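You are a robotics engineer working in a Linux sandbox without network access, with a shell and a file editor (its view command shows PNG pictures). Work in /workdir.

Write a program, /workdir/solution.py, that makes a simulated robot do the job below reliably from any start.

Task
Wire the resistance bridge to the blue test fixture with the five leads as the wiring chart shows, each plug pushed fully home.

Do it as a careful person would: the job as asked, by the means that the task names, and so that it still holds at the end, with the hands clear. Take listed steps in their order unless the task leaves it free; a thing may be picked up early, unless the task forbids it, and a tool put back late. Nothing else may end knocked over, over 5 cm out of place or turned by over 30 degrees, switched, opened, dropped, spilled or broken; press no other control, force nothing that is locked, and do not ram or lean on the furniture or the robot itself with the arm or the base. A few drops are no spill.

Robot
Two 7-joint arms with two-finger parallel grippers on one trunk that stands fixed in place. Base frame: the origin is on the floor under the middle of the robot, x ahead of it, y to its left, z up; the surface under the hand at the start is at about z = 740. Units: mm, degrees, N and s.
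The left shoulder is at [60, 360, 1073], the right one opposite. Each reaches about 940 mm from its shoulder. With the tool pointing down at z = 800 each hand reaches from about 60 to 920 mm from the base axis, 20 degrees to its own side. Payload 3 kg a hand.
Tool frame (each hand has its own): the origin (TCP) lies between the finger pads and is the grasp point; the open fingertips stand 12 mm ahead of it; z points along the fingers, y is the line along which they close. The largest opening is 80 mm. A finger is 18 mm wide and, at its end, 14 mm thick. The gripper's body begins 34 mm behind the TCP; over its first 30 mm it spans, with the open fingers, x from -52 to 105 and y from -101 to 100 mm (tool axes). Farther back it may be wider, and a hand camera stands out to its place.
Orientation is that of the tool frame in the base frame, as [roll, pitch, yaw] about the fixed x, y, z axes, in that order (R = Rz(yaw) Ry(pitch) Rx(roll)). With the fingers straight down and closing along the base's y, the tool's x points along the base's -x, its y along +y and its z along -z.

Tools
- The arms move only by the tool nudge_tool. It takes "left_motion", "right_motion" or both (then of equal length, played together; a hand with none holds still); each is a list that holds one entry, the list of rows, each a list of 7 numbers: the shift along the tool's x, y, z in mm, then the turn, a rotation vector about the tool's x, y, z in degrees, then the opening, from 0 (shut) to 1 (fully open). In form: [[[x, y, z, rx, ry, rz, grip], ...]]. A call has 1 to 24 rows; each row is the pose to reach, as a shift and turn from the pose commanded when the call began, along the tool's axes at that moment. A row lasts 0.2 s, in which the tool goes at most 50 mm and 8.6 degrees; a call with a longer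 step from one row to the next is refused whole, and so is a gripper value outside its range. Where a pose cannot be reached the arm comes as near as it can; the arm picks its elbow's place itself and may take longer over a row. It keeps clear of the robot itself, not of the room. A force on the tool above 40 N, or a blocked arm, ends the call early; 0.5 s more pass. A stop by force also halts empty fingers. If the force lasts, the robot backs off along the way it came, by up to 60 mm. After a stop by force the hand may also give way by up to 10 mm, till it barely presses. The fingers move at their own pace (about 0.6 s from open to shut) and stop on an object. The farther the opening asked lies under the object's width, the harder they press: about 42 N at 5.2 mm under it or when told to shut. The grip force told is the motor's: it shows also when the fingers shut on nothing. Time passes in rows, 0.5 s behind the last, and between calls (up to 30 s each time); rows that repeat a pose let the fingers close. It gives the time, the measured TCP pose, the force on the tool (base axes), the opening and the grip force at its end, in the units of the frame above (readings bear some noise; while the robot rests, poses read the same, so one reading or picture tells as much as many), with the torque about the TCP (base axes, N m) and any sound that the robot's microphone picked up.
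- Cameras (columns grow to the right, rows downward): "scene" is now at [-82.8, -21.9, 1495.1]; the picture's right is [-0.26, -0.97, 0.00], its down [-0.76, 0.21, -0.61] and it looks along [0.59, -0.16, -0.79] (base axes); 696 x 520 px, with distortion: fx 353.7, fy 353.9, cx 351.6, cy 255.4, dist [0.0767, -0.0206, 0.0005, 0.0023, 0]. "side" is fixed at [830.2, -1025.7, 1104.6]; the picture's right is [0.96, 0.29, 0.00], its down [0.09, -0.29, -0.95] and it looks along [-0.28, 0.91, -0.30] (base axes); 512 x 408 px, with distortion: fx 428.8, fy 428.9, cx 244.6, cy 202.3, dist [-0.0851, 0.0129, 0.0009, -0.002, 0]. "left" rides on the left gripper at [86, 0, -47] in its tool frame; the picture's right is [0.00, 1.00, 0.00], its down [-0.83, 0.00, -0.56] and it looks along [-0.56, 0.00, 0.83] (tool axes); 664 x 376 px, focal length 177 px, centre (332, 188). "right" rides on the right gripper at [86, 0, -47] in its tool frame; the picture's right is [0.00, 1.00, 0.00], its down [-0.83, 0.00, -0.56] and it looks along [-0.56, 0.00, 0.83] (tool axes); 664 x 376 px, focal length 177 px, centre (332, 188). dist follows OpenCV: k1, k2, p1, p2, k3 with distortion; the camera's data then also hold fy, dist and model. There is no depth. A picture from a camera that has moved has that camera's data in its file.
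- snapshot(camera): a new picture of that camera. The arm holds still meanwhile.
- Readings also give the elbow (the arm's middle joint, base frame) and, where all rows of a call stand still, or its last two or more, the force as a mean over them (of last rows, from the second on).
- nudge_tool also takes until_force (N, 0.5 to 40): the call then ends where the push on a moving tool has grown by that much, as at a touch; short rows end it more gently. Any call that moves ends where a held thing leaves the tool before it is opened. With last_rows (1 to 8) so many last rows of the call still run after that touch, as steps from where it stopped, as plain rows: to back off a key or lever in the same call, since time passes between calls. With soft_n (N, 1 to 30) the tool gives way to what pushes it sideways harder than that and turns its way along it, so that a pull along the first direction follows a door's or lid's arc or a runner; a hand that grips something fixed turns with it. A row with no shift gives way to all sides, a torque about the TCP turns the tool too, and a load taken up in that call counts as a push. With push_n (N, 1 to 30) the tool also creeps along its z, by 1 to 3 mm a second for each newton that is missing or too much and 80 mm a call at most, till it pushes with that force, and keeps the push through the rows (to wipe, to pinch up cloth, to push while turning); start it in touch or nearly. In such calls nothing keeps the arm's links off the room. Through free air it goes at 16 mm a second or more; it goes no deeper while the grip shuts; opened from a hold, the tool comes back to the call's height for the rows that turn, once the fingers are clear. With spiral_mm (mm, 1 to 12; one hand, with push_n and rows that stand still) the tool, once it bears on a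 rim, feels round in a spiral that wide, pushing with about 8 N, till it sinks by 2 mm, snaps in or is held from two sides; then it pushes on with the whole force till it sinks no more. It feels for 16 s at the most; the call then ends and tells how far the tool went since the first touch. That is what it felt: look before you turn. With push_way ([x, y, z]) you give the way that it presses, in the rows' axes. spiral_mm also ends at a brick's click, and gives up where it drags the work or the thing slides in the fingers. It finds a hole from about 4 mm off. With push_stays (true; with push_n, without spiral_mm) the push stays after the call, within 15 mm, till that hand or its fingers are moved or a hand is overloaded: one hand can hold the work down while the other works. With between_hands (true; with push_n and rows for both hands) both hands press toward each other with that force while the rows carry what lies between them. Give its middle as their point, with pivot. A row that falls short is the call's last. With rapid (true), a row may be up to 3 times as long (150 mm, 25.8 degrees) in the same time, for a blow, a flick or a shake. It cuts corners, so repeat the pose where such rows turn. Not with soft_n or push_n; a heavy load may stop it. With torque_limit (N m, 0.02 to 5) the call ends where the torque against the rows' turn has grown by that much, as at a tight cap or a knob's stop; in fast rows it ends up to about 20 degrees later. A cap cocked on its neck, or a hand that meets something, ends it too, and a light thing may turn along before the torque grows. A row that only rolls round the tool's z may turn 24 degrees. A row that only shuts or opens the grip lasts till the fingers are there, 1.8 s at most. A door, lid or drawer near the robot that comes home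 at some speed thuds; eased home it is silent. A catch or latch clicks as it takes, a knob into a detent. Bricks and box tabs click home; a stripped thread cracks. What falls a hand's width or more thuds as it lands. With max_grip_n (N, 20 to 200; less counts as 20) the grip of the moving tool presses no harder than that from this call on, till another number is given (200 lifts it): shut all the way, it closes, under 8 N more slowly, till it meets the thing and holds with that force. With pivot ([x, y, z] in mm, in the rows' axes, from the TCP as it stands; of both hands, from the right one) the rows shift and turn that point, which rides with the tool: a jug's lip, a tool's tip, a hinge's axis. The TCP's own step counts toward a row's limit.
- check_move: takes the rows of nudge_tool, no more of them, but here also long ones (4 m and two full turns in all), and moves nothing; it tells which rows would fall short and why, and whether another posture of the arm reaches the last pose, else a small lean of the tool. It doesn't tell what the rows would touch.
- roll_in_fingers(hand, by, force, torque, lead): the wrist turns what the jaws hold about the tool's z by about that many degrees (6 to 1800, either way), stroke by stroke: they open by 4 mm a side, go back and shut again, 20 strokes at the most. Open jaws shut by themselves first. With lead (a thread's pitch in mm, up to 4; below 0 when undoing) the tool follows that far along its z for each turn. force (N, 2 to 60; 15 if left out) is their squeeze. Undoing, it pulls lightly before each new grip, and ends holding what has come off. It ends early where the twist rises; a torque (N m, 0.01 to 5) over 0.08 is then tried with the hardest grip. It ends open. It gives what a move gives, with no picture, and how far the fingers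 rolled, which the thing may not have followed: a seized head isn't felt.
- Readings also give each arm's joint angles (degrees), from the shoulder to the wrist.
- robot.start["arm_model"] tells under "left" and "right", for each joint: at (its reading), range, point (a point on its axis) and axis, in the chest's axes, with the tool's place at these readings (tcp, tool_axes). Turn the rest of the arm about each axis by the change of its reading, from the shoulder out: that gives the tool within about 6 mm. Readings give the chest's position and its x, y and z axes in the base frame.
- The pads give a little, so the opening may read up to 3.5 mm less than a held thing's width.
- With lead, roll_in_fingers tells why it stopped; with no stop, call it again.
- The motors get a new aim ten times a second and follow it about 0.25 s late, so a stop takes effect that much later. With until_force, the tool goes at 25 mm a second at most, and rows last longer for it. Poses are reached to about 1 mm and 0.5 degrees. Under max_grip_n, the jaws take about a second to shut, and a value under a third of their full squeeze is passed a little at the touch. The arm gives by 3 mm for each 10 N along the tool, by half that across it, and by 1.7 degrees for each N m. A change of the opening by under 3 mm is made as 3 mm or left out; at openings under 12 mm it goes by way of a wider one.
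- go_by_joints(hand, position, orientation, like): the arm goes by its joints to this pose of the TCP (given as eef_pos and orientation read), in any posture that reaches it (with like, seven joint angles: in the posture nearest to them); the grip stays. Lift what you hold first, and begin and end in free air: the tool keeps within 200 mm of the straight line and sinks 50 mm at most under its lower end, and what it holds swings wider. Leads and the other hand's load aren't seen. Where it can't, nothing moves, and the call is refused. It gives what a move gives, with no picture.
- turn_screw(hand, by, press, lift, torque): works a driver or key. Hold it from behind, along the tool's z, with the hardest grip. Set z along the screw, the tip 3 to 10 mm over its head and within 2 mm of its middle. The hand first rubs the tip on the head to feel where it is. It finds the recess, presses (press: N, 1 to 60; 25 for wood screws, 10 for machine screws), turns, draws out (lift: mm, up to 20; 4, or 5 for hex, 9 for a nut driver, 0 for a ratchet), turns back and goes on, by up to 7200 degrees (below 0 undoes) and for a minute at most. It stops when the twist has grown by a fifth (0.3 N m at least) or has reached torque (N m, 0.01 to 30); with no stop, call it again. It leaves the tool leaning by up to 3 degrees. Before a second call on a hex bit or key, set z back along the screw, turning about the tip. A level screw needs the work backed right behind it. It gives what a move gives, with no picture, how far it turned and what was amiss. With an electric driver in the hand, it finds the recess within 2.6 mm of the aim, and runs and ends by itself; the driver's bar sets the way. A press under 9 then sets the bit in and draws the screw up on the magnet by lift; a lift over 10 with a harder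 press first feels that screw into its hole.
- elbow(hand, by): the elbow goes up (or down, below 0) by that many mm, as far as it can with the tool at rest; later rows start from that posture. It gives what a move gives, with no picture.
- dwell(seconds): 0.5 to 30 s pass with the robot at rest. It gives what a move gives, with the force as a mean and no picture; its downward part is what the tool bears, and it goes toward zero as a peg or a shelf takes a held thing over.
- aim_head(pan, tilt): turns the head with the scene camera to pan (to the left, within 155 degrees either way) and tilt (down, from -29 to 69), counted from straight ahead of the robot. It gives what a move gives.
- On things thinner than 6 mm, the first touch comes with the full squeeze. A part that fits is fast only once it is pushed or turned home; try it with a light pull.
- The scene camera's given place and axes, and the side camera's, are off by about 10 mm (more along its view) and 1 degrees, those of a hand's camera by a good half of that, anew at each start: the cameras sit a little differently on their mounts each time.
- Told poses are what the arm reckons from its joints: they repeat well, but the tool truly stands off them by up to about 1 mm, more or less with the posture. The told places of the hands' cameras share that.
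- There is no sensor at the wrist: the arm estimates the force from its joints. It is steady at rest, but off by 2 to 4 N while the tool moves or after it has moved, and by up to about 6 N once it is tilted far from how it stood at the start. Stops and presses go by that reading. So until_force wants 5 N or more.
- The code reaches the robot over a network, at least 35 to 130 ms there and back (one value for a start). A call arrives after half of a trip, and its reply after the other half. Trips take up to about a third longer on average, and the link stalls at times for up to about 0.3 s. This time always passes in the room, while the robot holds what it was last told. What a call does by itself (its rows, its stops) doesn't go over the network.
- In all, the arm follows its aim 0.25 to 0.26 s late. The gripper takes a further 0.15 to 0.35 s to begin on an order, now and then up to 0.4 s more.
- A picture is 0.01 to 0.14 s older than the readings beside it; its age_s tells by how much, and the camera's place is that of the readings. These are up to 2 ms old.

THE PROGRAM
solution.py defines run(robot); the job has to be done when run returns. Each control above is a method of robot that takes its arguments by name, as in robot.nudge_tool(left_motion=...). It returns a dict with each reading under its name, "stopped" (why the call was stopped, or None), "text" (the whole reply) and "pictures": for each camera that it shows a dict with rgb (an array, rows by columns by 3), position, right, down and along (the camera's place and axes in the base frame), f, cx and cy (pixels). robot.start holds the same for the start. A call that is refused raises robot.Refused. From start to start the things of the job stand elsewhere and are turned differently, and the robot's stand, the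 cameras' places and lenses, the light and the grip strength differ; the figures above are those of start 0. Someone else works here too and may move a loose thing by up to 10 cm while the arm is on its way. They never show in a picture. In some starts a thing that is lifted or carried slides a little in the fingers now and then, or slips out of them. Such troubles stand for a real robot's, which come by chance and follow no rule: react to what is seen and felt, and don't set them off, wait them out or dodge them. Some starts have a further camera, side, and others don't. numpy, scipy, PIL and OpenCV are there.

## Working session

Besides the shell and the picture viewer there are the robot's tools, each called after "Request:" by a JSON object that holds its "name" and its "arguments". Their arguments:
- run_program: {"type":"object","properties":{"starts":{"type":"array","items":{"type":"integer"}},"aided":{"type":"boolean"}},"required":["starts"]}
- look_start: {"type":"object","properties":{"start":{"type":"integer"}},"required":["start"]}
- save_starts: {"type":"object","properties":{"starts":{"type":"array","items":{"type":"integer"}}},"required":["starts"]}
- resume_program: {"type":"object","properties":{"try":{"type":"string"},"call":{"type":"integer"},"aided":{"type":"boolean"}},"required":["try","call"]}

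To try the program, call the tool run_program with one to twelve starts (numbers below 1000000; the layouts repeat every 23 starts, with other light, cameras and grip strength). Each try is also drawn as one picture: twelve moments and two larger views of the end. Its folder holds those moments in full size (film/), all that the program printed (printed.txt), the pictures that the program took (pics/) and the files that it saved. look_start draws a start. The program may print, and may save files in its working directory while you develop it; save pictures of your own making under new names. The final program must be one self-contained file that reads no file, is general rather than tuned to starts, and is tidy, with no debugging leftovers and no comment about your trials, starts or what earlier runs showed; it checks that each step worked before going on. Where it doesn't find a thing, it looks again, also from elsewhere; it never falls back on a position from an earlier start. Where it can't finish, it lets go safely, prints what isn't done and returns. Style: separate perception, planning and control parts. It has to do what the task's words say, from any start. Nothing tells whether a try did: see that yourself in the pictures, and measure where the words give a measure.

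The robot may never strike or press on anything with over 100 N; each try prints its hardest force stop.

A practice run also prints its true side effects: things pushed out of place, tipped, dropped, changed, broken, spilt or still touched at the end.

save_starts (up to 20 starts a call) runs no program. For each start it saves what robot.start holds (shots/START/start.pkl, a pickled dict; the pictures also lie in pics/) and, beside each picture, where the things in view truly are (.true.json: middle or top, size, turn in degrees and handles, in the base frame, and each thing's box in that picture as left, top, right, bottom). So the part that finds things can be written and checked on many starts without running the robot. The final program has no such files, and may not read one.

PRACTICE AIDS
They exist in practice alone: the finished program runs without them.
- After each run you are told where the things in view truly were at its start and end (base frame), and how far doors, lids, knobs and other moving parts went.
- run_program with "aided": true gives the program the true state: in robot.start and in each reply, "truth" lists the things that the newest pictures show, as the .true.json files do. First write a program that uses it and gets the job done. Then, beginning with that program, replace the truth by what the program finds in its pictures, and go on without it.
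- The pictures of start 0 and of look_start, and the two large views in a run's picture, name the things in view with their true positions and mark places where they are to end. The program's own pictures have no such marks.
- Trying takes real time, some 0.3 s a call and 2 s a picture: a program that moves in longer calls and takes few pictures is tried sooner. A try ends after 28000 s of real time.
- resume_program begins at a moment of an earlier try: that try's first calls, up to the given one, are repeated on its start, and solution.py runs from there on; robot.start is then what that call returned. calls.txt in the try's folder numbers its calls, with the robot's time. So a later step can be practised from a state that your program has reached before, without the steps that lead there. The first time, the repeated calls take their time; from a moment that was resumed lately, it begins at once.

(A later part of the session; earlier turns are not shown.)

Request:
{"name": "run_program", "arguments": {"starts": [212,213,214,215,216,217,218,219,220,221,222,223]}}

```text
start 212: the program ran to its end; ended at 1216 s after 769 calls; force stops 0; side effects: none; picture: runs/030_start212/film.png
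truly, at the start (base frame, mm): blue test lead middle [585.0, -184.0, 742.0]; blue banana plug middle [397.0, -9.0, 746.0], turned 47.0 degrees; blue banana plug middle [773.0, -358.0, 746.0], turned 47.0 degrees; red test lead middle [631.0, -157.0, 742.0]; red banana plug middle [442.0, 16.0, 746.0], turned 47.0 degrees; red banana plug middle [820.0, -330.0, 746.0], turned 47.0 degrees; black test lead middle [584.0, -72.0, 742.0]; black banana plug middle [400.0, 107.0, 746.0], turned 46.0 degrees; black banana plug middle [767.0, -251.0, 746.0], turned 46.0 degrees; yellow test lead middle [619.0, -27.0, 743.0]; yellow banana plug middle [428.0, 143.0, 746.0], turned 47.0 degrees; yellow banana plug middle [831.0, -166.0, 747.0], turned 70.0 degrees; green test lead middle [697.0, -71.0, 742.0]; green banana plug middle [538.0, 130.0, 746.0], turned 38.0 degrees; green banana plug middle [857.0, -272.0, 746.0], turned 42.0 degrees; resistance bridge middle [679.0, 153.0, 792.0], turned -45.0 degrees
truly, at the end (base frame, mm): blue test lead middle [602.0, -74.0, 761.0]; blue banana plug middle [647.0, 61.0, 780.0], turned -45.0 degrees; blue banana plug middle [778.0, -85.0, 780.0], turned 126.0 degrees; red test lead middle [572.0, -39.0, 762.0]; red banana plug middle [558.0, 150.0, 780.0], turned -45.0 degrees; red banana plug middle [753.0, -51.0, 780.0], turned 126.0 degrees; black test lead middle [635.0, -122.0, 758.0]; black banana plug middle [677.0, 32.0, 780.0], turned -45.0 degrees; black banana plug middle [802.0, -119.0, 780.0], turned 126.0 degrees; yellow test lead middle [566.0, -40.0, 757.0]; yellow banana plug middle [588.0, 121.0, 780.0], turned -45.0 degrees; yellow banana plug middle [728.0, -17.0, 780.0], turned 126.0 degrees; green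 test lead middle [639.0, -105.0, 756.0]; green banana plug middle [617.0, 91.0, 780.0], turned -45.0 degrees; green banana plug middle [827.0, -153.0, 780.0], turned 126.0 degrees; test fixture middle [848.0, -34.0, 785.0], turned -54.0 degrees
Setback with the yellow lead to socket 1 of the fixture: a finger stands on another lead

start 213: the program ran to its end; ended at 1279 s after 833 calls; force stops 0; side effects: none; picture: runs/030_start213/film.png
truly, at the start (base frame, mm): blue test lead middle [492.0, -82.0, 742.0]; blue banana plug middle [296.0, 84.0, 746.0], turned 50.0 degrees; blue banana plug middle [687.0, -248.0, 746.0], turned 50.0 degrees; red test lead middle [524.0, -42.0, 742.0]; red banana plug middle [343.0, 140.0, 746.0], turned 45.0 degrees; red banana plug middle [705.0, -223.0, 746.0], turned 45.0 degrees; black test lead middle [619.0, -52.0, 743.0]; black banana plug middle [421.0, 111.0, 746.0], turned 51.0 degrees; black banana plug middle [820.0, -211.0, 746.0], turned 50.0 degrees; yellow test lead middle [571.0, 14.0, 742.0]; yellow banana plug middle [396.0, 193.0, 746.0], turned 59.0 degrees; yellow banana plug middle [713.0, -198.0, 746.0], turned 39.0 degrees; green test lead middle [594.0, 54.0, 742.0]; green banana plug middle [421.0, 243.0, 746.0], turned 43.0 degrees; green banana plug middle [768.0, -135.0, 746.0], turned 43.0 degrees; resistance bridge middle [608.0, 223.0, 792.0], turned -45.0 degrees
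truly, at the end (base frame, mm): blue test lead middle [548.0, -18.0, 759.0]; blue banana plug middle [576.0, 132.0, 780.0], turned -45.0 degrees; blue banana plug middle [716.0, -18.0, 780.0], turned 135.0 degrees; red test lead middle [520.0, 24.0, 763.0]; red banana plug middle [487.0, 221.0, 780.0], turned -44.0 degrees; red banana plug middle [686.0, 12.0, 780.0], turned 135.0 degrees; black test lead middle [583.0, -62.0, 756.0]; black banana plug middle [606.0, 102.0, 780.0], turned -45.0 degrees; black banana plug middle [745.0, -48.0, 780.0], turned 135.0 degrees; yellow test lead middle [502.0, 19.0, 757.0]; yellow banana plug middle [517.0, 192.0, 780.0], turned -46.0 degrees; yellow banana plug middle [656.0, 41.0, 780.0], turned 135.0 degrees; green test lead middle [576.0, -1.0, 770.0]; green banana plug middle [546.0, 162.0, 780.0], turned -45.0 degrees; green banana plug middle [776.0, -77.0, 780.0], turned 139.0 degrees; test fixture middle [778.0, 44.0, 785.0], turned -45.0 degrees
Setback with the yellow lead to socket 2 of the bridge: a finger stands on another lead
Setback with the yellow lead to socket 2 of the bridge: the plug didn't go home

start 214: the program ran to its end; ended at 1000 s after 653 calls; force stops 0; side effects: none; picture: runs/030_start214/film.png
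truly, at the start (base frame, mm): blue test lead middle [516.0, -267.0, 742.0]; blue banana plug middle [339.0, -81.0, 746.0], turned 44.0 degrees; blue banana plug middle [692.0, -454.0, 746.0], turned 44.0 degrees; red test lead middle [586.0, -228.0, 743.0]; red banana plug middle [389.0, -65.0, 746.0], turned 51.0 degrees; red banana plug middle [786.0, -387.0, 746.0], turned 49.0 degrees; black test lead middle [511.0, -151.0, 742.0]; black banana plug middle [327.0, 24.0, 746.0], turned 46.0 degrees; black banana plug middle [643.0, -361.0, 746.0], turned 14.0 degrees; yellow test lead middle [567.0, -136.0, 742.0]; yellow banana plug middle [377.0, 37.0, 746.0], turned 48.0 degrees; yellow banana plug middle [757.0, -308.0, 746.0], turned 48.0 degrees; green test lead middle [614.0, -98.0, 742.0]; green banana plug middle [430.0, 80.0, 746.0], turned 46.0 degrees; green banana plug middle [797.0, -277.0, 746.0], turned 46.0 degrees; resistance bridge middle [608.0, 82.0, 792.0], turned -45.0 degrees
truly, at the end (base frame, mm): blue test lead middle [536.0, -152.0, 761.0]; blue banana plug middle [576.0, -9.0, 780.0], turned -45.0 degrees; blue banana plug middle [707.0, -159.0, 780.0], turned 135.0 degrees; red test lead middle [505.0, -116.0, 763.0]; red banana plug middle [488.0, 80.0, 780.0], turned -45.0 degrees; red banana plug middle [678.0, -129.0, 780.0], turned 135.0 degrees; black test lead middle [571.0, -193.0, 758.0]; black banana plug middle [606.0, -39.0, 780.0], turned -45.0 degrees; black banana plug middle [738.0, -188.0, 780.0], turned 135.0 degrees; yellow test lead middle [502.0, -124.0, 758.0]; yellow banana plug middle [517.0, 50.0, 780.0], turned 136.0 degrees; yellow banana plug middle [648.0, -99.0, 780.0], turned 135.0 degrees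; green test lead middle [576.0, -170.0, 756.0]; green banana plug middle [546.0, 20.0, 780.0], turned -45.0 degrees; green banana plug middle [767.0, -218.0, 780.0], turned 135.0 degrees; test fixture middle [770.0, -97.0, 785.0], turned -45.0 degrees
Setback with the green lead to socket 5 of the fixture: the hand stands on another lead
Setback with the red lead to socket 1 of the bridge: a finger stands on another lead

start 215: the program ran to its end; ended at 1581 s after 986 calls; force stops 0; side effects: none; picture: runs/030_start215/film.png
truly, at the start (base frame, mm): blue test lead middle [588.0, -228.0, 742.0]; blue banana plug middle [402.0, -51.0, 746.0], turned 46.0 degrees; blue banana plug middle [773.0, -406.0, 746.0], turned 46.0 degrees; red test lead middle [590.0, -166.0, 742.0]; red banana plug middle [408.0, 15.0, 746.0], turned 45.0 degrees; red banana plug middle [772.0, -347.0, 746.0], turned 45.0 degrees; black test lead middle [688.0, -233.0, 745.0]; black banana plug middle [514.0, -55.0, 746.0], turned 35.0 degrees; black banana plug middle [905.0, -364.0, 746.0], turned 59.0 degrees; yellow test lead middle [612.0, -143.0, 742.0]; yellow banana plug middle [434.0, 41.0, 746.0], turned 47.0 degrees; yellow banana plug middle [794.0, -322.0, 746.0], turned 54.0 degrees; green test lead middle [678.0, -106.0, 742.0]; green banana plug middle [503.0, 81.0, 746.0], turned 43.0 degrees; green banana plug middle [853.0, -293.0, 746.0], turned 43.0 degrees; resistance bridge middle [679.0, 82.0, 792.0], turned -45.0 degrees
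truly, at the end (base frame, mm): blue test lead middle [624.0, -182.0, 759.0]; blue banana plug middle [648.0, -5.0, 780.0], turned -47.0 degrees; blue banana plug middle [776.0, -169.0, 780.0], turned 135.0 degrees; red test lead middle [572.0, -110.0, 758.0]; red banana plug middle [560.0, 86.0, 780.0], turned -47.0 degrees; red banana plug middle [746.0, -140.0, 780.0], turned 135.0 degrees; black test lead middle [638.0, -191.0, 759.0]; black banana plug middle [676.0, -36.0, 780.0], turned 133.0 degrees; black banana plug middle [805.0, -199.0, 780.0], turned -45.0 degrees; yellow test lead middle [557.0, -110.0, 756.0]; yellow banana plug middle [589.0, 55.0, 780.0], turned -47.0 degrees; yellow banana plug middle [717.0, -110.0, 780.0], turned 135.0 degrees; green test lead middle [650.0, -172.0, 756.0]; green banana plug middle [619.0, 25.0, 780.0], turned -47.0 degrees; green banana plug middle [835.0, -229.0, 780.0], turned 135.0 degrees; test fixture middle [838.0, -107.0, 785.0], turned -45.0 degrees
Setback with the black lead to socket 5 of the bridge: a finger stands on another lead
Setback with the black lead to socket 5 of the bridge: a finger stands on another lead
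Setback with the yellow lead to socket 1 of the fixture: a finger stands on another lead
Setback with the green lead to socket 5 of the fixture: the lead is caught
Setback with the red lead to socket 1 of the bridge: the plug didn't go home

start 216: the program ran to its end; ended at 1539 s after 1056 calls; force stops 0; side effects: none; picture: runs/030_start216/film.png
truly, at the start (base frame, mm): blue test lead middle [565.0, -228.0, 742.0]; blue banana plug middle [380.0, -50.0, 746.0], turned 46.0 degrees; blue banana plug middle [750.0, -406.0, 746.0], turned 46.0 degrees; red test lead middle [570.0, -166.0, 742.0]; red banana plug middle [394.0, 21.0, 746.0], turned 43.0 degrees; red banana plug middle [746.0, -352.0, 746.0], turned 43.0 degrees; black test lead middle [712.0, -186.0, 742.0]; black banana plug middle [599.0, 42.0, 746.0], turned 28.0 degrees; black banana plug middle [846.0, -402.0, 746.0], turned 30.0 degrees; yellow test lead middle [609.0, -125.0, 743.0]; yellow banana plug middle [424.0, 52.0, 746.0], turned 47.0 degrees; yellow banana plug middle [798.0, -298.0, 747.0], turned 51.0 degrees; green test lead middle [657.0, -86.0, 743.0]; green banana plug middle [481.0, 98.0, 747.0], turned 41.0 degrees; green banana plug middle [825.0, -278.0, 747.0], turned 34.0 degrees; resistance bridge middle [679.0, 82.0, 792.0], turned -45.0 degrees
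truly, at the end (base frame, mm): blue test lead middle [555.0, -207.0, 713.0]; blue banana plug middle [650.0, -9.0, 780.0], turned -44.0 degrees; blue banana plug middle [518.0, -295.0, 523.0], turned -54.0 degrees; red test lead middle [576.0, -113.0, 769.0]; red banana plug middle [559.0, 79.0, 780.0], turned 136.0 degrees; red banana plug middle [748.0, -129.0, 780.0], turned -54.0 degrees; black test lead middle [636.0, -196.0, 757.0]; black banana plug middle [679.0, -39.0, 780.0], turned -44.0 degrees; black banana plug middle [799.0, -196.0, 780.0], turned 126.0 degrees; yellow test lead middle [566.0, -114.0, 760.0]; yellow banana plug middle [589.0, 49.0, 780.0], turned 136.0 degrees; yellow banana plug middle [724.0, -95.0, 780.0], turned -54.0 degrees; green test lead middle [638.0, -176.0, 761.0]; green banana plug middle [619.0, 20.0, 780.0], turned 136.0 degrees; green banana plug middle [824.0, -230.0, 780.0], turned -53.0 degrees; test fixture middle [844.0, -110.0, 785.0], turned -54.0 degrees
Setback with the black lead to socket 5 of the bridge: the lead is caught
Setback with the black lead to socket 5 of the bridge: the plug didn't go home
Setback with the black lead to socket 5 of the bridge: the plug didn't go home
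Setback with the yellow lead to socket 1 of the fixture: the way to the socket is blocked
Setback with the blue lead to socket 3 of the fixture: there is no way to take it just now
Setback with the blue lead to socket 3 of the fixture: there is no way to take it just now
Setback with the blue lead to socket 3 of the fixture: there is no way to take it just now
Setback with the yellow lead to socket 2 of the bridge: no single plug is between the fingers
Setback with the blue lead to socket 3 of the fixture: there is no way to take it just now
Setback with the blue lead to socket 3 of the fixture: there is no way to take it just now
Setback with the blue lead to socket 3 of the fixture: there is no way to take it just now
Setback with the blue lead to socket 3 of the fixture: there is no way to take it just now
Setback with the blue lead to socket 3 of the fixture: there is no way to take it just now
Setback with the blue lead to socket 3 of the fixture: there is no way to take it just now
Setback with the blue lead to socket 3 of the fixture: there is no way to take it just now
Setback with the blue lead to socket 3 of the fixture: there is no way to take it just now
Setback with the blue lead to socket 3 of the fixture: there is no way to take it just now
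Not done: the blue lead to socket 3 of the fixture

start 217: the program ran to its end; ended at 1136 s after 722 calls; force stops 0; side effects: none; picture: runs/030_start217/film.png
truly, at the start (base frame, mm): blue test lead middle [557.0, -288.0, 742.0]; blue banana plug middle [377.0, -106.0, 746.0], turned 45.0 degrees; blue banana plug middle [738.0, -470.0, 746.0], turned 45.0 degrees; red test lead middle [658.0, -244.0, 743.0]; red banana plug middle [444.0, -109.0, 747.0], turned 73.0 degrees; red banana plug middle [856.0, -407.0, 746.0], turned 53.0 degrees; black test lead middle [587.0, -214.0, 742.0]; black banana plug middle [419.0, -24.0, 746.0], turned 48.0 degrees; black banana plug middle [774.0, -386.0, 746.0], turned 50.0 degrees; yellow test lead middle [608.0, -161.0, 742.0]; yellow banana plug middle [428.0, 21.0, 746.0], turned 44.0 degrees; yellow banana plug middle [806.0, -321.0, 746.0], turned 61.0 degrees; green test lead middle [693.0, -150.0, 742.0]; green banana plug middle [505.0, 25.0, 746.0], turned 47.0 degrees; green banana plug middle [880.0, -324.0, 746.0], turned 47.0 degrees; resistance bridge middle [643.0, 47.0, 792.0], turned -45.0 degrees
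truly, at the end (base frame, mm): blue test lead middle [575.0, -195.0, 761.0]; blue banana plug middle [612.0, -44.0, 780.0], turned -45.0 degrees; blue banana plug middle [744.0, -200.0, 780.0], turned 135.0 degrees; red test lead middle [542.0, -154.0, 762.0]; red banana plug middle [522.0, 44.0, 780.0], turned -45.0 degrees; red banana plug middle [713.0, -171.0, 780.0], turned 135.0 degrees; black test lead middle [610.0, -235.0, 757.0]; black banana plug middle [641.0, -75.0, 780.0], turned -45.0 degrees; black banana plug middle [773.0, -230.0, 780.0], turned 135.0 degrees; yellow test lead middle [530.0, -156.0, 756.0]; yellow banana plug middle [553.0, 15.0, 780.0], turned -45.0 degrees; yellow banana plug middle [684.0, -141.0, 780.0], turned 135.0 degrees; green test lead middle [616.0, -211.0, 757.0]; green banana plug middle [582.0, -14.0, 780.0], turned -45.0 degrees; green banana plug middle [803.0, -260.0, 780.0], turned 134.0 degrees; test fixture middle [805.0, -139.0, 785.0], turned -45.0 degrees
Setback with the green lead to socket 3 of the bridge: the lead is caught

start 218: the program ran to its end; ended at 1110 s after 690 calls; force stops 0; side effects: none; picture: runs/030_start218/film.png
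truly, at the start (base frame, mm): blue test lead middle [554.0, -144.0, 742.0]; blue banana plug middle [386.0, 50.0, 746.0], turned 41.0 degrees; blue banana plug middle [722.0, -338.0, 746.0], turned 41.0 degrees; red test lead middle [592.0, -104.0, 742.0]; red banana plug middle [413.0, 80.0, 746.0], turned 44.0 degrees; red banana plug middle [771.0, -287.0, 746.0], turned 44.0 degrees; black test lead middle [595.0, -54.0, 742.0]; black banana plug middle [415.0, 128.0, 746.0], turned 45.0 degrees; black banana plug middle [775.0, -237.0, 746.0], turned 45.0 degrees; yellow test lead middle [634.0, -40.0, 742.0]; yellow banana plug middle [452.0, 140.0, 746.0], turned 45.0 degrees; yellow banana plug middle [817.0, -220.0, 746.0], turned 45.0 degrees; green test lead middle [671.0, -19.0, 742.0]; green banana plug middle [490.0, 163.0, 746.0], turned 45.0 degrees; green banana plug middle [850.0, -202.0, 746.0], turned 45.0 degrees; resistance bridge middle [679.0, 153.0, 792.0], turned -45.0 degrees
truly, at the end (base frame, mm): blue test lead middle [627.0, -84.0, 759.0]; blue banana plug middle [655.0, 62.0, 780.0], turned -43.0 degrees; blue banana plug middle [801.0, -94.0, 780.0], turned 126.0 degrees; red test lead middle [596.0, -46.0, 764.0]; red banana plug middle [562.0, 147.0, 780.0], turned -42.0 degrees; red banana plug middle [776.0, -60.0, 780.0], turned 126.0 degrees; black test lead middle [660.0, -133.0, 755.0]; black banana plug middle [686.0, 34.0, 780.0], turned -43.0 degrees; black banana plug middle [825.0, -129.0, 780.0], turned 126.0 degrees; yellow test lead middle [609.0, -61.0, 762.0]; yellow banana plug middle [593.0, 119.0, 780.0], turned -43.0 degrees; yellow banana plug middle [752.0, -26.0, 780.0], turned 126.0 degrees; green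 test lead middle [649.0, -98.0, 766.0]; green banana plug middle [624.0, 90.0, 780.0], turned -42.0 degrees; green banana plug middle [849.0, -163.0, 780.0], turned 126.0 degrees; resistance bridge middle [683.0, 155.0, 792.0], turned -42.0 degrees

start 219: the program ran to its end; ended at 87 s after 77 calls; force stops 0; side effects: none; picture: runs/030_start219/film.png
truly, at the start (base frame, mm): blue test lead middle [516.0, -168.0, 742.0]; blue banana plug middle [333.0, 12.0, 746.0], turned 46.0 degrees; blue banana plug middle [699.0, -348.0, 746.0], turned 46.0 degrees; red test lead middle [524.0, -112.0, 742.0]; red banana plug middle [343.0, 69.0, 746.0], turned 45.0 degrees; red banana plug middle [705.0, -294.0, 746.0], turned 45.0 degrees; black test lead middle [592.0, -125.0, 742.0]; black banana plug middle [414.0, 59.0, 746.0], turned 44.0 degrees; black banana plug middle [771.0, -309.0, 746.0], turned 44.0 degrees; yellow test lead middle [560.0, -54.0, 742.0]; yellow banana plug middle [379.0, 127.0, 746.0], turned 45.0 degrees; yellow banana plug middle [741.0, -236.0, 746.0], turned 45.0 degrees; green test lead middle [637.0, -20.0, 742.0]; green banana plug middle [437.0, 140.0, 746.0], turned 51.0 degrees; green banana plug middle [837.0, -181.0, 746.0], turned 51.0 degrees; resistance bridge middle [608.0, 153.0, 792.0], turned -45.0 degrees
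truly, at the end (base frame, mm): blue test lead middle [516.0, -168.0, 742.0]; blue banana plug middle [333.0, 12.0, 746.0], turned 46.0 degrees; blue banana plug middle [699.0, -348.0, 746.0], turned 46.0 degrees; red test lead middle [524.0, -112.0, 742.0]; red banana plug middle [343.0, 69.0, 746.0], turned 45.0 degrees; red banana plug middle [705.0, -294.0, 746.0], turned 45.0 degrees; black test lead middle [592.0, -125.0, 742.0]; black banana plug middle [414.0, 59.0, 746.0], turned 44.0 degrees; black banana plug middle [771.0, -309.0, 746.0], turned 44.0 degrees; yellow test lead middle [560.0, -54.0, 742.0]; yellow banana plug middle [379.0, 127.0, 746.0], turned 45.0 degrees; yellow banana plug middle [741.0, -236.0, 746.0], turned 45.0 degrees; green test lead middle [637.0, -20.0, 742.0]; green banana plug middle [437.0, 140.0, 746.0], turned 51.0 degrees; green banana plug middle [837.0, -181.0, 746.0], turned 51.0 degrees; resistance bridge middle [608.0, 153.0, 792.0], turned -45.0 degrees
Not done: the bridge and the fixture weren't found

start 220: the program ran to its end; ended at 1015 s after 644 calls; force stops 0; side effects: none; picture: runs/030_start220/film.png
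truly, at the start (base frame, mm): blue test lead middle [485.0, -138.0, 742.0]; blue banana plug middle [309.0, 49.0, 746.0], turned 43.0 degrees; blue banana plug middle [661.0, -324.0, 746.0], turned 43.0 degrees; red test lead middle [518.0, -111.0, 742.0]; red banana plug middle [340.0, 74.0, 746.0], turned 44.0 degrees; red banana plug middle [696.0, -295.0, 746.0], turned 44.0 degrees; black test lead middle [554.0, -93.0, 742.0]; black banana plug middle [377.0, 93.0, 746.0], turned 44.0 degrees; black banana plug middle [732.0, -278.0, 746.0], turned 44.0 degrees; yellow test lead middle [578.0, -59.0, 742.0]; yellow banana plug middle [396.0, 123.0, 746.0], turned 45.0 degrees; yellow banana plug middle [759.0, -240.0, 746.0], turned 45.0 degrees; green test lead middle [671.0, -21.0, 742.0]; green banana plug middle [472.0, 141.0, 746.0], turned 51.0 degrees; green banana plug middle [869.0, -184.0, 746.0], turned 51.0 degrees; resistance bridge middle [608.0, 153.0, 792.0], turned -45.0 degrees
truly, at the end (base frame, mm): blue test lead middle [560.0, -79.0, 763.0]; blue banana plug middle [576.0, 62.0, 780.0], turned -45.0 degrees; blue banana plug middle [746.0, -84.0, 780.0], turned 134.0 degrees; red test lead middle [526.0, -40.0, 765.0]; red banana plug middle [487.0, 150.0, 780.0], turned -45.0 degrees; red banana plug middle [716.0, -54.0, 780.0], turned 134.0 degrees; black test lead middle [593.0, -123.0, 757.0]; black banana plug middle [606.0, 32.0, 780.0], turned -45.0 degrees; black banana plug middle [774.0, -115.0, 780.0], turned 134.0 degrees; yellow test lead middle [524.0, -51.0, 757.0]; yellow banana plug middle [517.0, 121.0, 780.0], turned -46.0 degrees; yellow banana plug middle [687.0, -24.0, 780.0], turned 134.0 degrees; green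 test lead middle [603.0, -98.0, 755.0]; green banana plug middle [546.0, 91.0, 780.0], turned -45.0 degrees; green banana plug middle [803.0, -145.0, 780.0], turned 133.0 degrees; resistance bridge middle [608.0, 153.0, 792.0], turned -45.0 degrees

start 221: the program ran to its end; ended at 1036 s after 665 calls; force stops 0; side effects: none; picture: runs/030_start221/film.png
truly, at the start (base frame, mm): blue test lead middle [633.0, -318.0, 743.0]; blue banana plug middle [415.0, -194.0, 746.0], turned 75.0 degrees; blue banana plug middle [826.0, -487.0, 746.0], turned 47.0 degrees; red test lead middle [559.0, -273.0, 742.0]; red banana plug middle [395.0, -76.0, 746.0], turned 42.0 degrees; red banana plug middle [724.0, -470.0, 746.0], turned 40.0 degrees; black test lead middle [658.0, -274.0, 742.0]; black banana plug middle [472.0, -97.0, 746.0], turned 46.0 degrees; black banana plug middle [843.0, -451.0, 746.0], turned 46.0 degrees; yellow test lead middle [616.0, -187.0, 742.0]; yellow banana plug middle [441.0, 1.0, 746.0], turned 43.0 degrees; yellow banana plug middle [791.0, -375.0, 746.0], turned 43.0 degrees; green test lead middle [660.0, -148.0, 742.0]; green banana plug middle [470.0, 24.0, 746.0], turned 48.0 degrees; green banana plug middle [850.0, -321.0, 746.0], turned 48.0 degrees; resistance bridge middle [679.0, 11.0, 792.0], turned -45.0 degrees
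truly, at the end (base frame, mm): blue test lead middle [630.0, -246.0, 758.0]; blue banana plug middle [647.0, -80.0, 780.0], turned -45.0 degrees; blue banana plug middle [801.0, -235.0, 780.0], turned 130.0 degrees; red test lead middle [581.0, -176.0, 762.0]; red banana plug middle [557.0, 8.0, 780.0], turned -45.0 degrees; red banana plug middle [774.0, -202.0, 780.0], turned 130.0 degrees; black test lead middle [667.0, -282.0, 758.0]; black banana plug middle [677.0, -109.0, 780.0], turned -45.0 degrees; black banana plug middle [828.0, -267.0, 780.0], turned 130.0 degrees; yellow test lead middle [585.0, -192.0, 756.0]; yellow banana plug middle [587.0, -21.0, 780.0], turned -45.0 degrees; yellow banana plug middle [748.0, -170.0, 780.0], turned 130.0 degrees; green test lead middle [660.0, -246.0, 759.0]; green banana plug middle [617.0, -51.0, 780.0], turned -45.0 degrees; green banana plug middle [855.0, -300.0, 780.0], turned 130.0 degrees; resistance bridge middle [679.0, 11.0, 792.0], turned -45.0 degrees
Setback with the green lead to socket 5 of the fixture: the lead is caught

start 222: the program ran to its end; ended at 1177 s after 770 calls; force stops 0; side effects: none; picture: runs/030_start222/film.png
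truly, at the start (base frame, mm): blue test lead middle [520.0, -241.0, 742.0]; blue banana plug middle [345.0, -54.0, 746.0], turned 43.0 degrees; blue banana plug middle [695.0, -429.0, 746.0], turned 43.0 degrees; red test lead middle [600.0, -265.0, 742.0]; red banana plug middle [418.0, -84.0, 746.0], turned 45.0 degrees; red banana plug middle [781.0, -446.0, 746.0], turned 45.0 degrees; black test lead middle [682.0, -223.0, 743.0]; black banana plug middle [472.0, -82.0, 747.0], turned 47.0 degrees; black banana plug middle [897.0, -357.0, 747.0], turned 50.0 degrees; yellow test lead middle [583.0, -171.0, 742.0]; yellow banana plug middle [402.0, 11.0, 746.0], turned 45.0 degrees; yellow banana plug middle [758.0, -358.0, 746.0], turned 40.0 degrees; green test lead middle [622.0, -133.0, 743.0]; green banana plug middle [448.0, 54.0, 746.0], turned 45.0 degrees; green banana plug middle [768.0, -342.0, 746.0], turned 32.0 degrees; resistance bridge middle [643.0, 47.0, 792.0], turned -45.0 degrees
truly, at the end (base frame, mm): blue test lead middle [602.0, -180.0, 761.0]; blue banana plug middle [621.0, -43.0, 780.0], turned -42.0 degrees; blue banana plug middle [786.0, -176.0, 780.0], turned 133.0 degrees; red test lead middle [570.0, -146.0, 762.0]; red banana plug middle [527.0, 40.0, 780.0], turned -42.0 degrees; red banana plug middle [758.0, -145.0, 780.0], turned 133.0 degrees; black test lead middle [648.0, -236.0, 756.0]; black banana plug middle [651.0, -73.0, 780.0], turned -42.0 degrees; black banana plug middle [814.0, -207.0, 780.0], turned 133.0 degrees; yellow test lead middle [560.0, -149.0, 757.0]; yellow banana plug middle [558.0, 12.0, 780.0], turned -42.0 degrees; yellow banana plug middle [729.0, -114.0, 780.0], turned 133.0 degrees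; green test lead middle [643.0, -200.0, 759.0]; green banana plug middle [590.0, -16.0, 780.0], turned 138.0 degrees; green banana plug middle [843.0, -238.0, 780.0], turned -47.0 degrees; resistance bridge middle [648.0, 49.0, 792.0], turned -42.0 degrees
Setback with the black lead to socket 5 of the bridge: a finger stands on another lead
Setback with the yellow lead to socket 1 of the fixture: the plug didn't go home
Setback with the yellow lead to socket 1 of the fixture: the plug didn't go home

start 223: the program ran to its end; ended at 952 s after 623 calls; force stops 0; side effects: none; picture: runs/030_start223/film.png
truly, at the start (base frame, mm): blue test lead middle [511.0, -222.0, 742.0]; blue banana plug middle [328.0, -43.0, 746.0], turned 46.0 degrees; blue banana plug middle [695.0, -402.0, 746.0], turned 46.0 degrees; red test lead middle [559.0, -219.0, 742.0]; red banana plug middle [378.0, -37.0, 746.0], turned 45.0 degrees; red banana plug middle [741.0, -400.0, 746.0], turned 45.0 degrees; black test lead middle [592.0, -197.0, 742.0]; black banana plug middle [406.0, -20.0, 746.0], turned 46.0 degrees; black banana plug middle [777.0, -374.0, 746.0], turned 46.0 degrees; yellow test lead middle [621.0, -169.0, 742.0]; yellow banana plug middle [440.0, 13.0, 746.0], turned 45.0 degrees; yellow banana plug middle [801.0, -352.0, 746.0], turned 45.0 degrees; green test lead middle [666.0, -142.0, 742.0]; green banana plug middle [496.0, 50.0, 746.0], turned 42.0 degrees; green banana plug middle [837.0, -333.0, 746.0], turned 42.0 degrees; resistance bridge middle [643.0, 47.0, 792.0], turned -45.0 degrees
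truly, at the end (base frame, mm): blue test lead middle [575.0, -191.0, 762.0]; blue banana plug middle [612.0, -45.0, 780.0], turned -45.0 degrees; blue banana plug middle [749.0, -209.0, 780.0], turned 131.0 degrees; red test lead middle [543.0, -153.0, 761.0]; red banana plug middle [523.0, 44.0, 780.0], turned -45.0 degrees; red banana plug middle [722.0, -177.0, 780.0], turned 131.0 degrees; black test lead middle [605.0, -231.0, 759.0]; black banana plug middle [642.0, -74.0, 780.0], turned -45.0 degrees; black banana plug middle [776.0, -241.0, 780.0], turned 131.0 degrees; yellow test lead middle [549.0, -167.0, 758.0]; yellow banana plug middle [552.0, 15.0, 780.0], turned 137.0 degrees; yellow banana plug middle [695.0, -145.0, 780.0], turned 131.0 degrees; green test lead middle [613.0, -209.0, 756.0]; green banana plug middle [582.0, -15.0, 780.0], turned -45.0 degrees; green banana plug middle [805.0, -272.0, 780.0], turned 131.0 degrees; test fixture middle [816.0, -151.0, 785.0], turned -49.0 degrees
```

View /workdir/runs/030_start219/film.png

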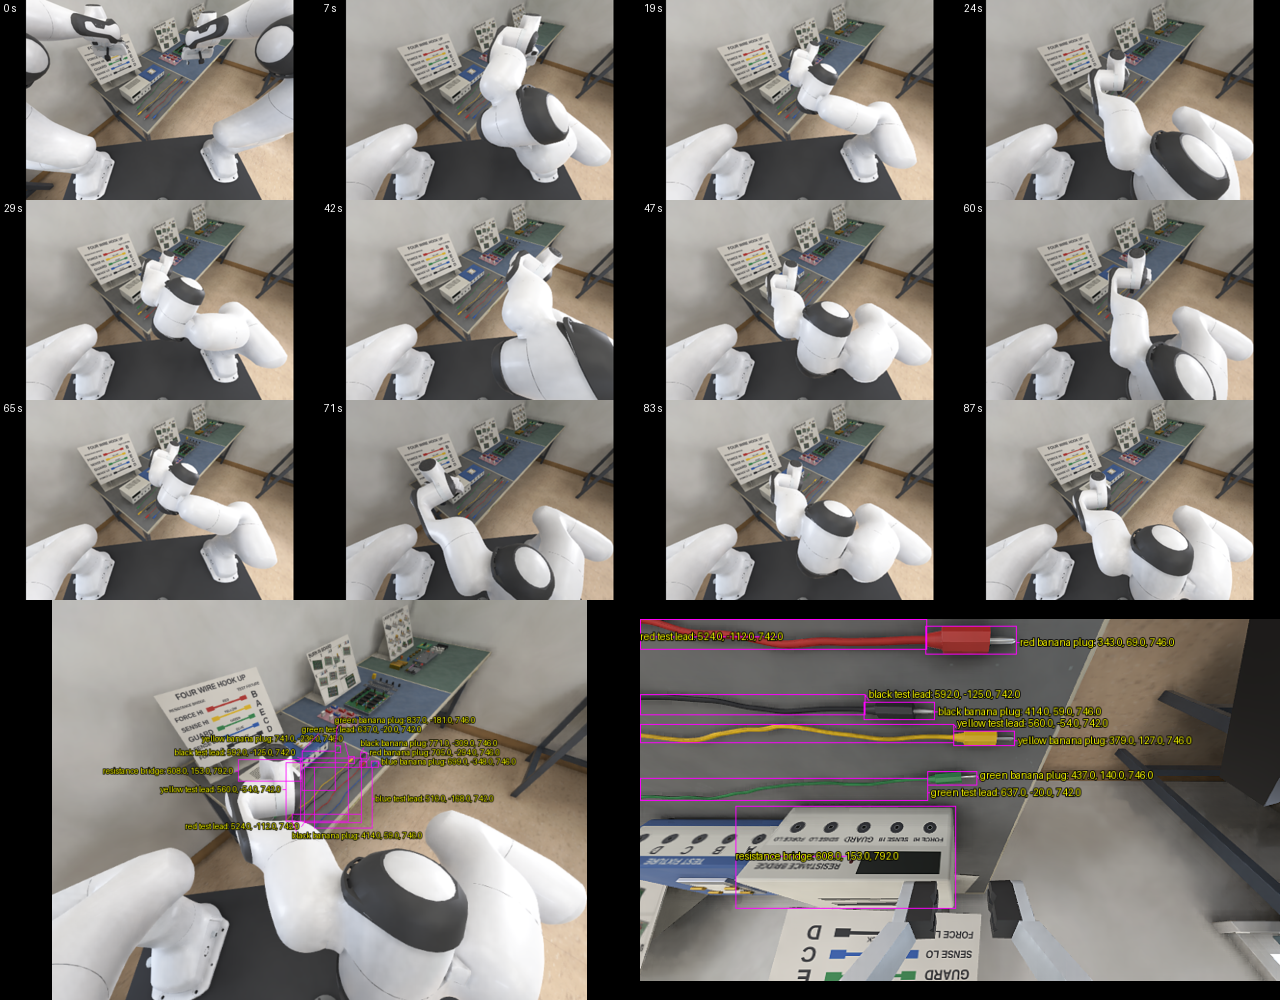

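```bash
cd /workdir && cp solution.py final_030.py && cp -r src src_030 && ls runs/030_start219 runs/030_start219/pics && cat runs/030_start219/printed.txt && cat src/n_scout.py
```

```text
runs/030_start219:
calls.txt
film
film.png
pics
printed.txt
solution.py

runs/030_start219/pics:
000_left.json
000_left.png
000_right.json
000_right.png
000_scene.json
000_scene.png
000_side.json
000_side.png
005_right.json
005_right.png
008_right.json
008_right.png
011_right.json
011_right.png
013_right.json
013_right.png
016_right.json
016_right.png
018_right.json
018_right.png
020_right.json
020_right.png
023_right.json
023_right.png
026_right.json
026_right.png
030_right.json
030_right.png
032_right.json
032_right.png
035_right.json
035_right.png
037_right.json
037_right.png
039_right.json
039_right.png
042_right.json
042_right.png
045_right.json
045_right.png
049_right.json
049_right.png
051_right.json
051_right.png
054_right.json
054_right.png
056_right.json
056_right.png
058_right.json
058_right.png
061_right.json
061_right.png
064_right.json
064_right.png
068_right.json
068_right.png
070_right.json
070_right.png
073_right.json
073_right.png
076_right.json
076_right.png
080_right.json
080_right.png
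082_right.json
082_right.png
084_right.json
084_right.png
087_right.json
087_right.png
089_right.json
089_right.png
091_right.json
091_right.png
Not done: the bridge and the fixture weren't found

# =============================================================================
# Control: looking
# =============================================================================

CAMERA = np.array([86.0, 0.0, -47.0])
SEARCH_POSES = [Pose(np.array([x, y, NOMINAL_TABLE + 250.0]), heading, 20.0) for x, y, heading in (
    (450, -150, 20), (450, 0, 20), (400, -300, 45), (450, -150, -20), (400, 150, -10), (450, 100, 55))]
SURVEY_VIEWS = (((10, -170, 150), -40, 10), ((0, -130, 190), 0, -20), ((0, -160, 150), 45, 10))
LABEL_HEIGHTS = ((49.5, 62.0), (49.0, 64.0))
FRONT_VIEW, FURTHER_VIEWS = (0, -165, 165), ((0, -250, 190), (-100, -220, 180), (100, -220, 180))
PLAIN_MATCH, SURE_MATCH, FAR_MOVE = 0.55, 0.66, 12.0
PLAIN_PLUG = {colour: 0.62 if colour == "black" else 0.5 for colour in COLOURS}


class Scout:
    """Takes the hand's camera round the bench and keeps what is known of it up to date."""

    def __init__(self, arm):
        self.arm, self.mount = arm, Mount()
        self.bench, self.faces = None, []

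    def view(self):
        return View(self.arm.picture(), self.mount, self.arm.opening)

    def look(self, frame, place, turn, lean):
        """A picture with the camera at a place in a panel's frame."""
        heading = unwound(frame.heading + turn)
        pose = within_reach(Pose(frame.point(*place) - hand_axes(heading, lean) @ CAMERA, heading, lean))
        for lost in (False, True):
            self.arm.keep_posture(lost)
            if self.arm.go(pose):
                break
        return self.view()

    def look_down(self, right, inward):
        """A picture of the table around a place in the bench's frame."""
        return self.look(self.bench.frame, (right + 25, min(inward, -45), 185), 90, -10)

    def search(self):
        """Looks about till one picture shows both rows of sockets; gives the bridge's first."""
        for pose in SEARCH_POSES:
            self.arm.go(pose)
            for row in find_panels(self.view(), NOMINAL_TABLE):
                for right in (0, 130, -130):
                    view = self.look(row, (right, -200, 170), 0, 15)
                    panels = find_panels(view, NOMINAL_TABLE)
                    if len(panels) == 2:
                        return view, sorted(panels, key=lambda panel: blueness(view, panel))
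        raise Unfinished("the bridge and the fixture weren't found")

    def survey(self):
        """Measures the camera's mount and both panels, afresh if the pictures don't agree."""
        for _ in range(3):
            first, panels = self.search()
            between = Panel((panels[BRIDGE].middle + panels[FIXTURE].middle) / 2, panels[BRIDGE].heading)
            views = [first] + [self.look(between, *stand) for stand in SURVEY_VIEWS]
            fronts = [self.look(panel, (0, -140, 118), 0, 30) for panel in panels]
            mount = Mount()
            for _ in range(3):
                mount, panels, misses = calibrate(views + fronts, panels, mount)
            if (len(misses) >= 20 and np.median(np.abs(misses)) < 0.8
                    and all(len(sight_sockets(*seen)) >= 4 for seen in zip(fronts, panels))):
                self.mount, self.bench = mount, Bench(panels[BRIDGE], panels, mat_colour(views[2], between))
                self.faces = [Face(*seen) for seen in zip(fronts, panels, LABEL_HEIGHTS)]
                return
        raise Unfinished("the sockets couldn't be measured")

    def chart(self):
        """Reads the wiring chart, from further places if need be."""
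        for place in ((130, -40, 380), (70, -60, 400), (190, -60, 400), (130, -120, 330)):
            wiring = read_chart(self.look(self.bench.frame, place, 0, 36), self.bench, self.faces)
            if wiring:
                return wiring
        raise Unfinished("the wiring chart couldn't be read")

    def follow(self, view, box, proof=PLAIN_MATCH):
        """Notes where a picture shows a box to stand; gives how far it has moved, or None if it isn't seen.

        A move is only believed if the match is as good as the proof asked for.
        """
        known, face, plugged = self.bench.panels[box], self.faces[box], self.bench.plugged_sockets(box)
        score, panel = face.locate(view, known, 8, plugged)
        if score < SURE_MATCH:
            score, panel = max((score, panel), face.locate(view, known, 110, plugged), key=lambda pair: pair[0])
        aside, inward, _ = known.local(panel.middle)
        log('    follow', box, '%.2f' % score, known.local(panel.middle)[:2], '%.1f' % (panel.heading - known.heading))
        moved = abs(aside) > 1.5 or abs(inward) > 3.0 or abs(panel.heading - known.heading) > 2.0
        if score < (proof if moved else PLAIN_MATCH):
            return None
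        if moved:
            self.bench.panels[box] = panel
        return np.hypot(aside, inward)

    def face_box(self, box):
        """A picture of a box's panel from in front, wherever the box now stands."""
        places = [FRONT_VIEW] + list(FURTHER_VIEWS)
        for _ in range(8):
            view = self.look(self.bench.panels[box], places[0], 0, 20)
            moved = self.follow(view, box)
            if moved is not None and moved < FAR_MOVE and places[0] == FRONT_VIEW:
                return view
            places = places[1:] + places[:1] if moved is None else [FRONT_VIEW] + list(FURTHER_VIEWS)
        raise Unfinished(f"the {BOX_NAMES[box]} wasn't found again")

    def find_boxes(self):
        for box in (FIXTURE, BRIDGE):
            self.face_box(box)

    def strip(self, views):
        """The whole strip of table in front of the boxes."""
        return TopView(views, self.bench, (-230, -290), (560, 90), 1.25)

    def overview(self):
        rights = sorted((-130, 60, 250, 440), reverse=self.bench.frame.local(self.arm.position)[0] > 150)
        return self.strip([self.look_down(right, -110) for right in rights])

    def around(self, view, place, reach):
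        right, inward, _ = self.bench.frame.local(place)
        return TopView([view], self.bench, (right - reach, max(inward - reach, -320)),
                       (right + reach, inward + reach), 1.0)

    def close_up(self, colour, place):
        """The table around a place, and the plug of this colour there, if any; from aside if it is hidden."""
        for aside in (0, 85, -70):
            for _ in range(2):
                right, inward, _ = self.bench.frame.local(place)
                top = self.around(self.look_down(right + aside, inward), place, 125)
                plug = next((plug for plug in find_plugs(top, colour, 1) if plug.score > PLAIN_PLUG[colour]), None)
                if plug is None or np.linalg.norm((plug.middle - place)[:2]) < 50:
                    break
                place = plug.middle
            if plug:
                break
        return top, plug

    def measure(self, top, plug):
        """The plug with its height and dip, from a second picture taken from its side."""
        frame = self.bench.frame
        side = min(direction(plug.heading + 90), direction(plug.heading - 90), key=lambda way: way @ frame.inward)
        right, inward, _ = frame.local(plug.along(-25) + 130 * side)
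        view = self.look(frame, (right, inward, 185), plug.heading - frame.heading, -10)
        aside = self.around(view, plug.middle, 70)
        measured = refine_plug([top, aside], plug)
        log('   measure %.2f -> %.2f dip %.1f lift %.1f' % (plug.score, measured.score, measured.dip, measured.middle[2] - plug.middle[2]), (measured.middle - plug.middle)[:2])
        return resting(measured, self.bench.table) if measured.score > 0.8 * plug.score else plug

    def seated(self, box):
        """The colour of the plug in each socket of a box, or None."""
        view = self.face_box(box)
        return [seated_colour(view, self.bench, box, index) for index in range(5)]

    def protrusions(self, box):
        """How much further than the others each of a box's five plugs stands out."""
        panel = self.bench.panels[box]
        view = self.look(panel, (0, -90, 195), 0, 0)
        lengths = np.array([seated_length(view, panel, index) for index in range(5)])
        log('   lengths', lengths)
        return lengths - np.median(lengths)
```

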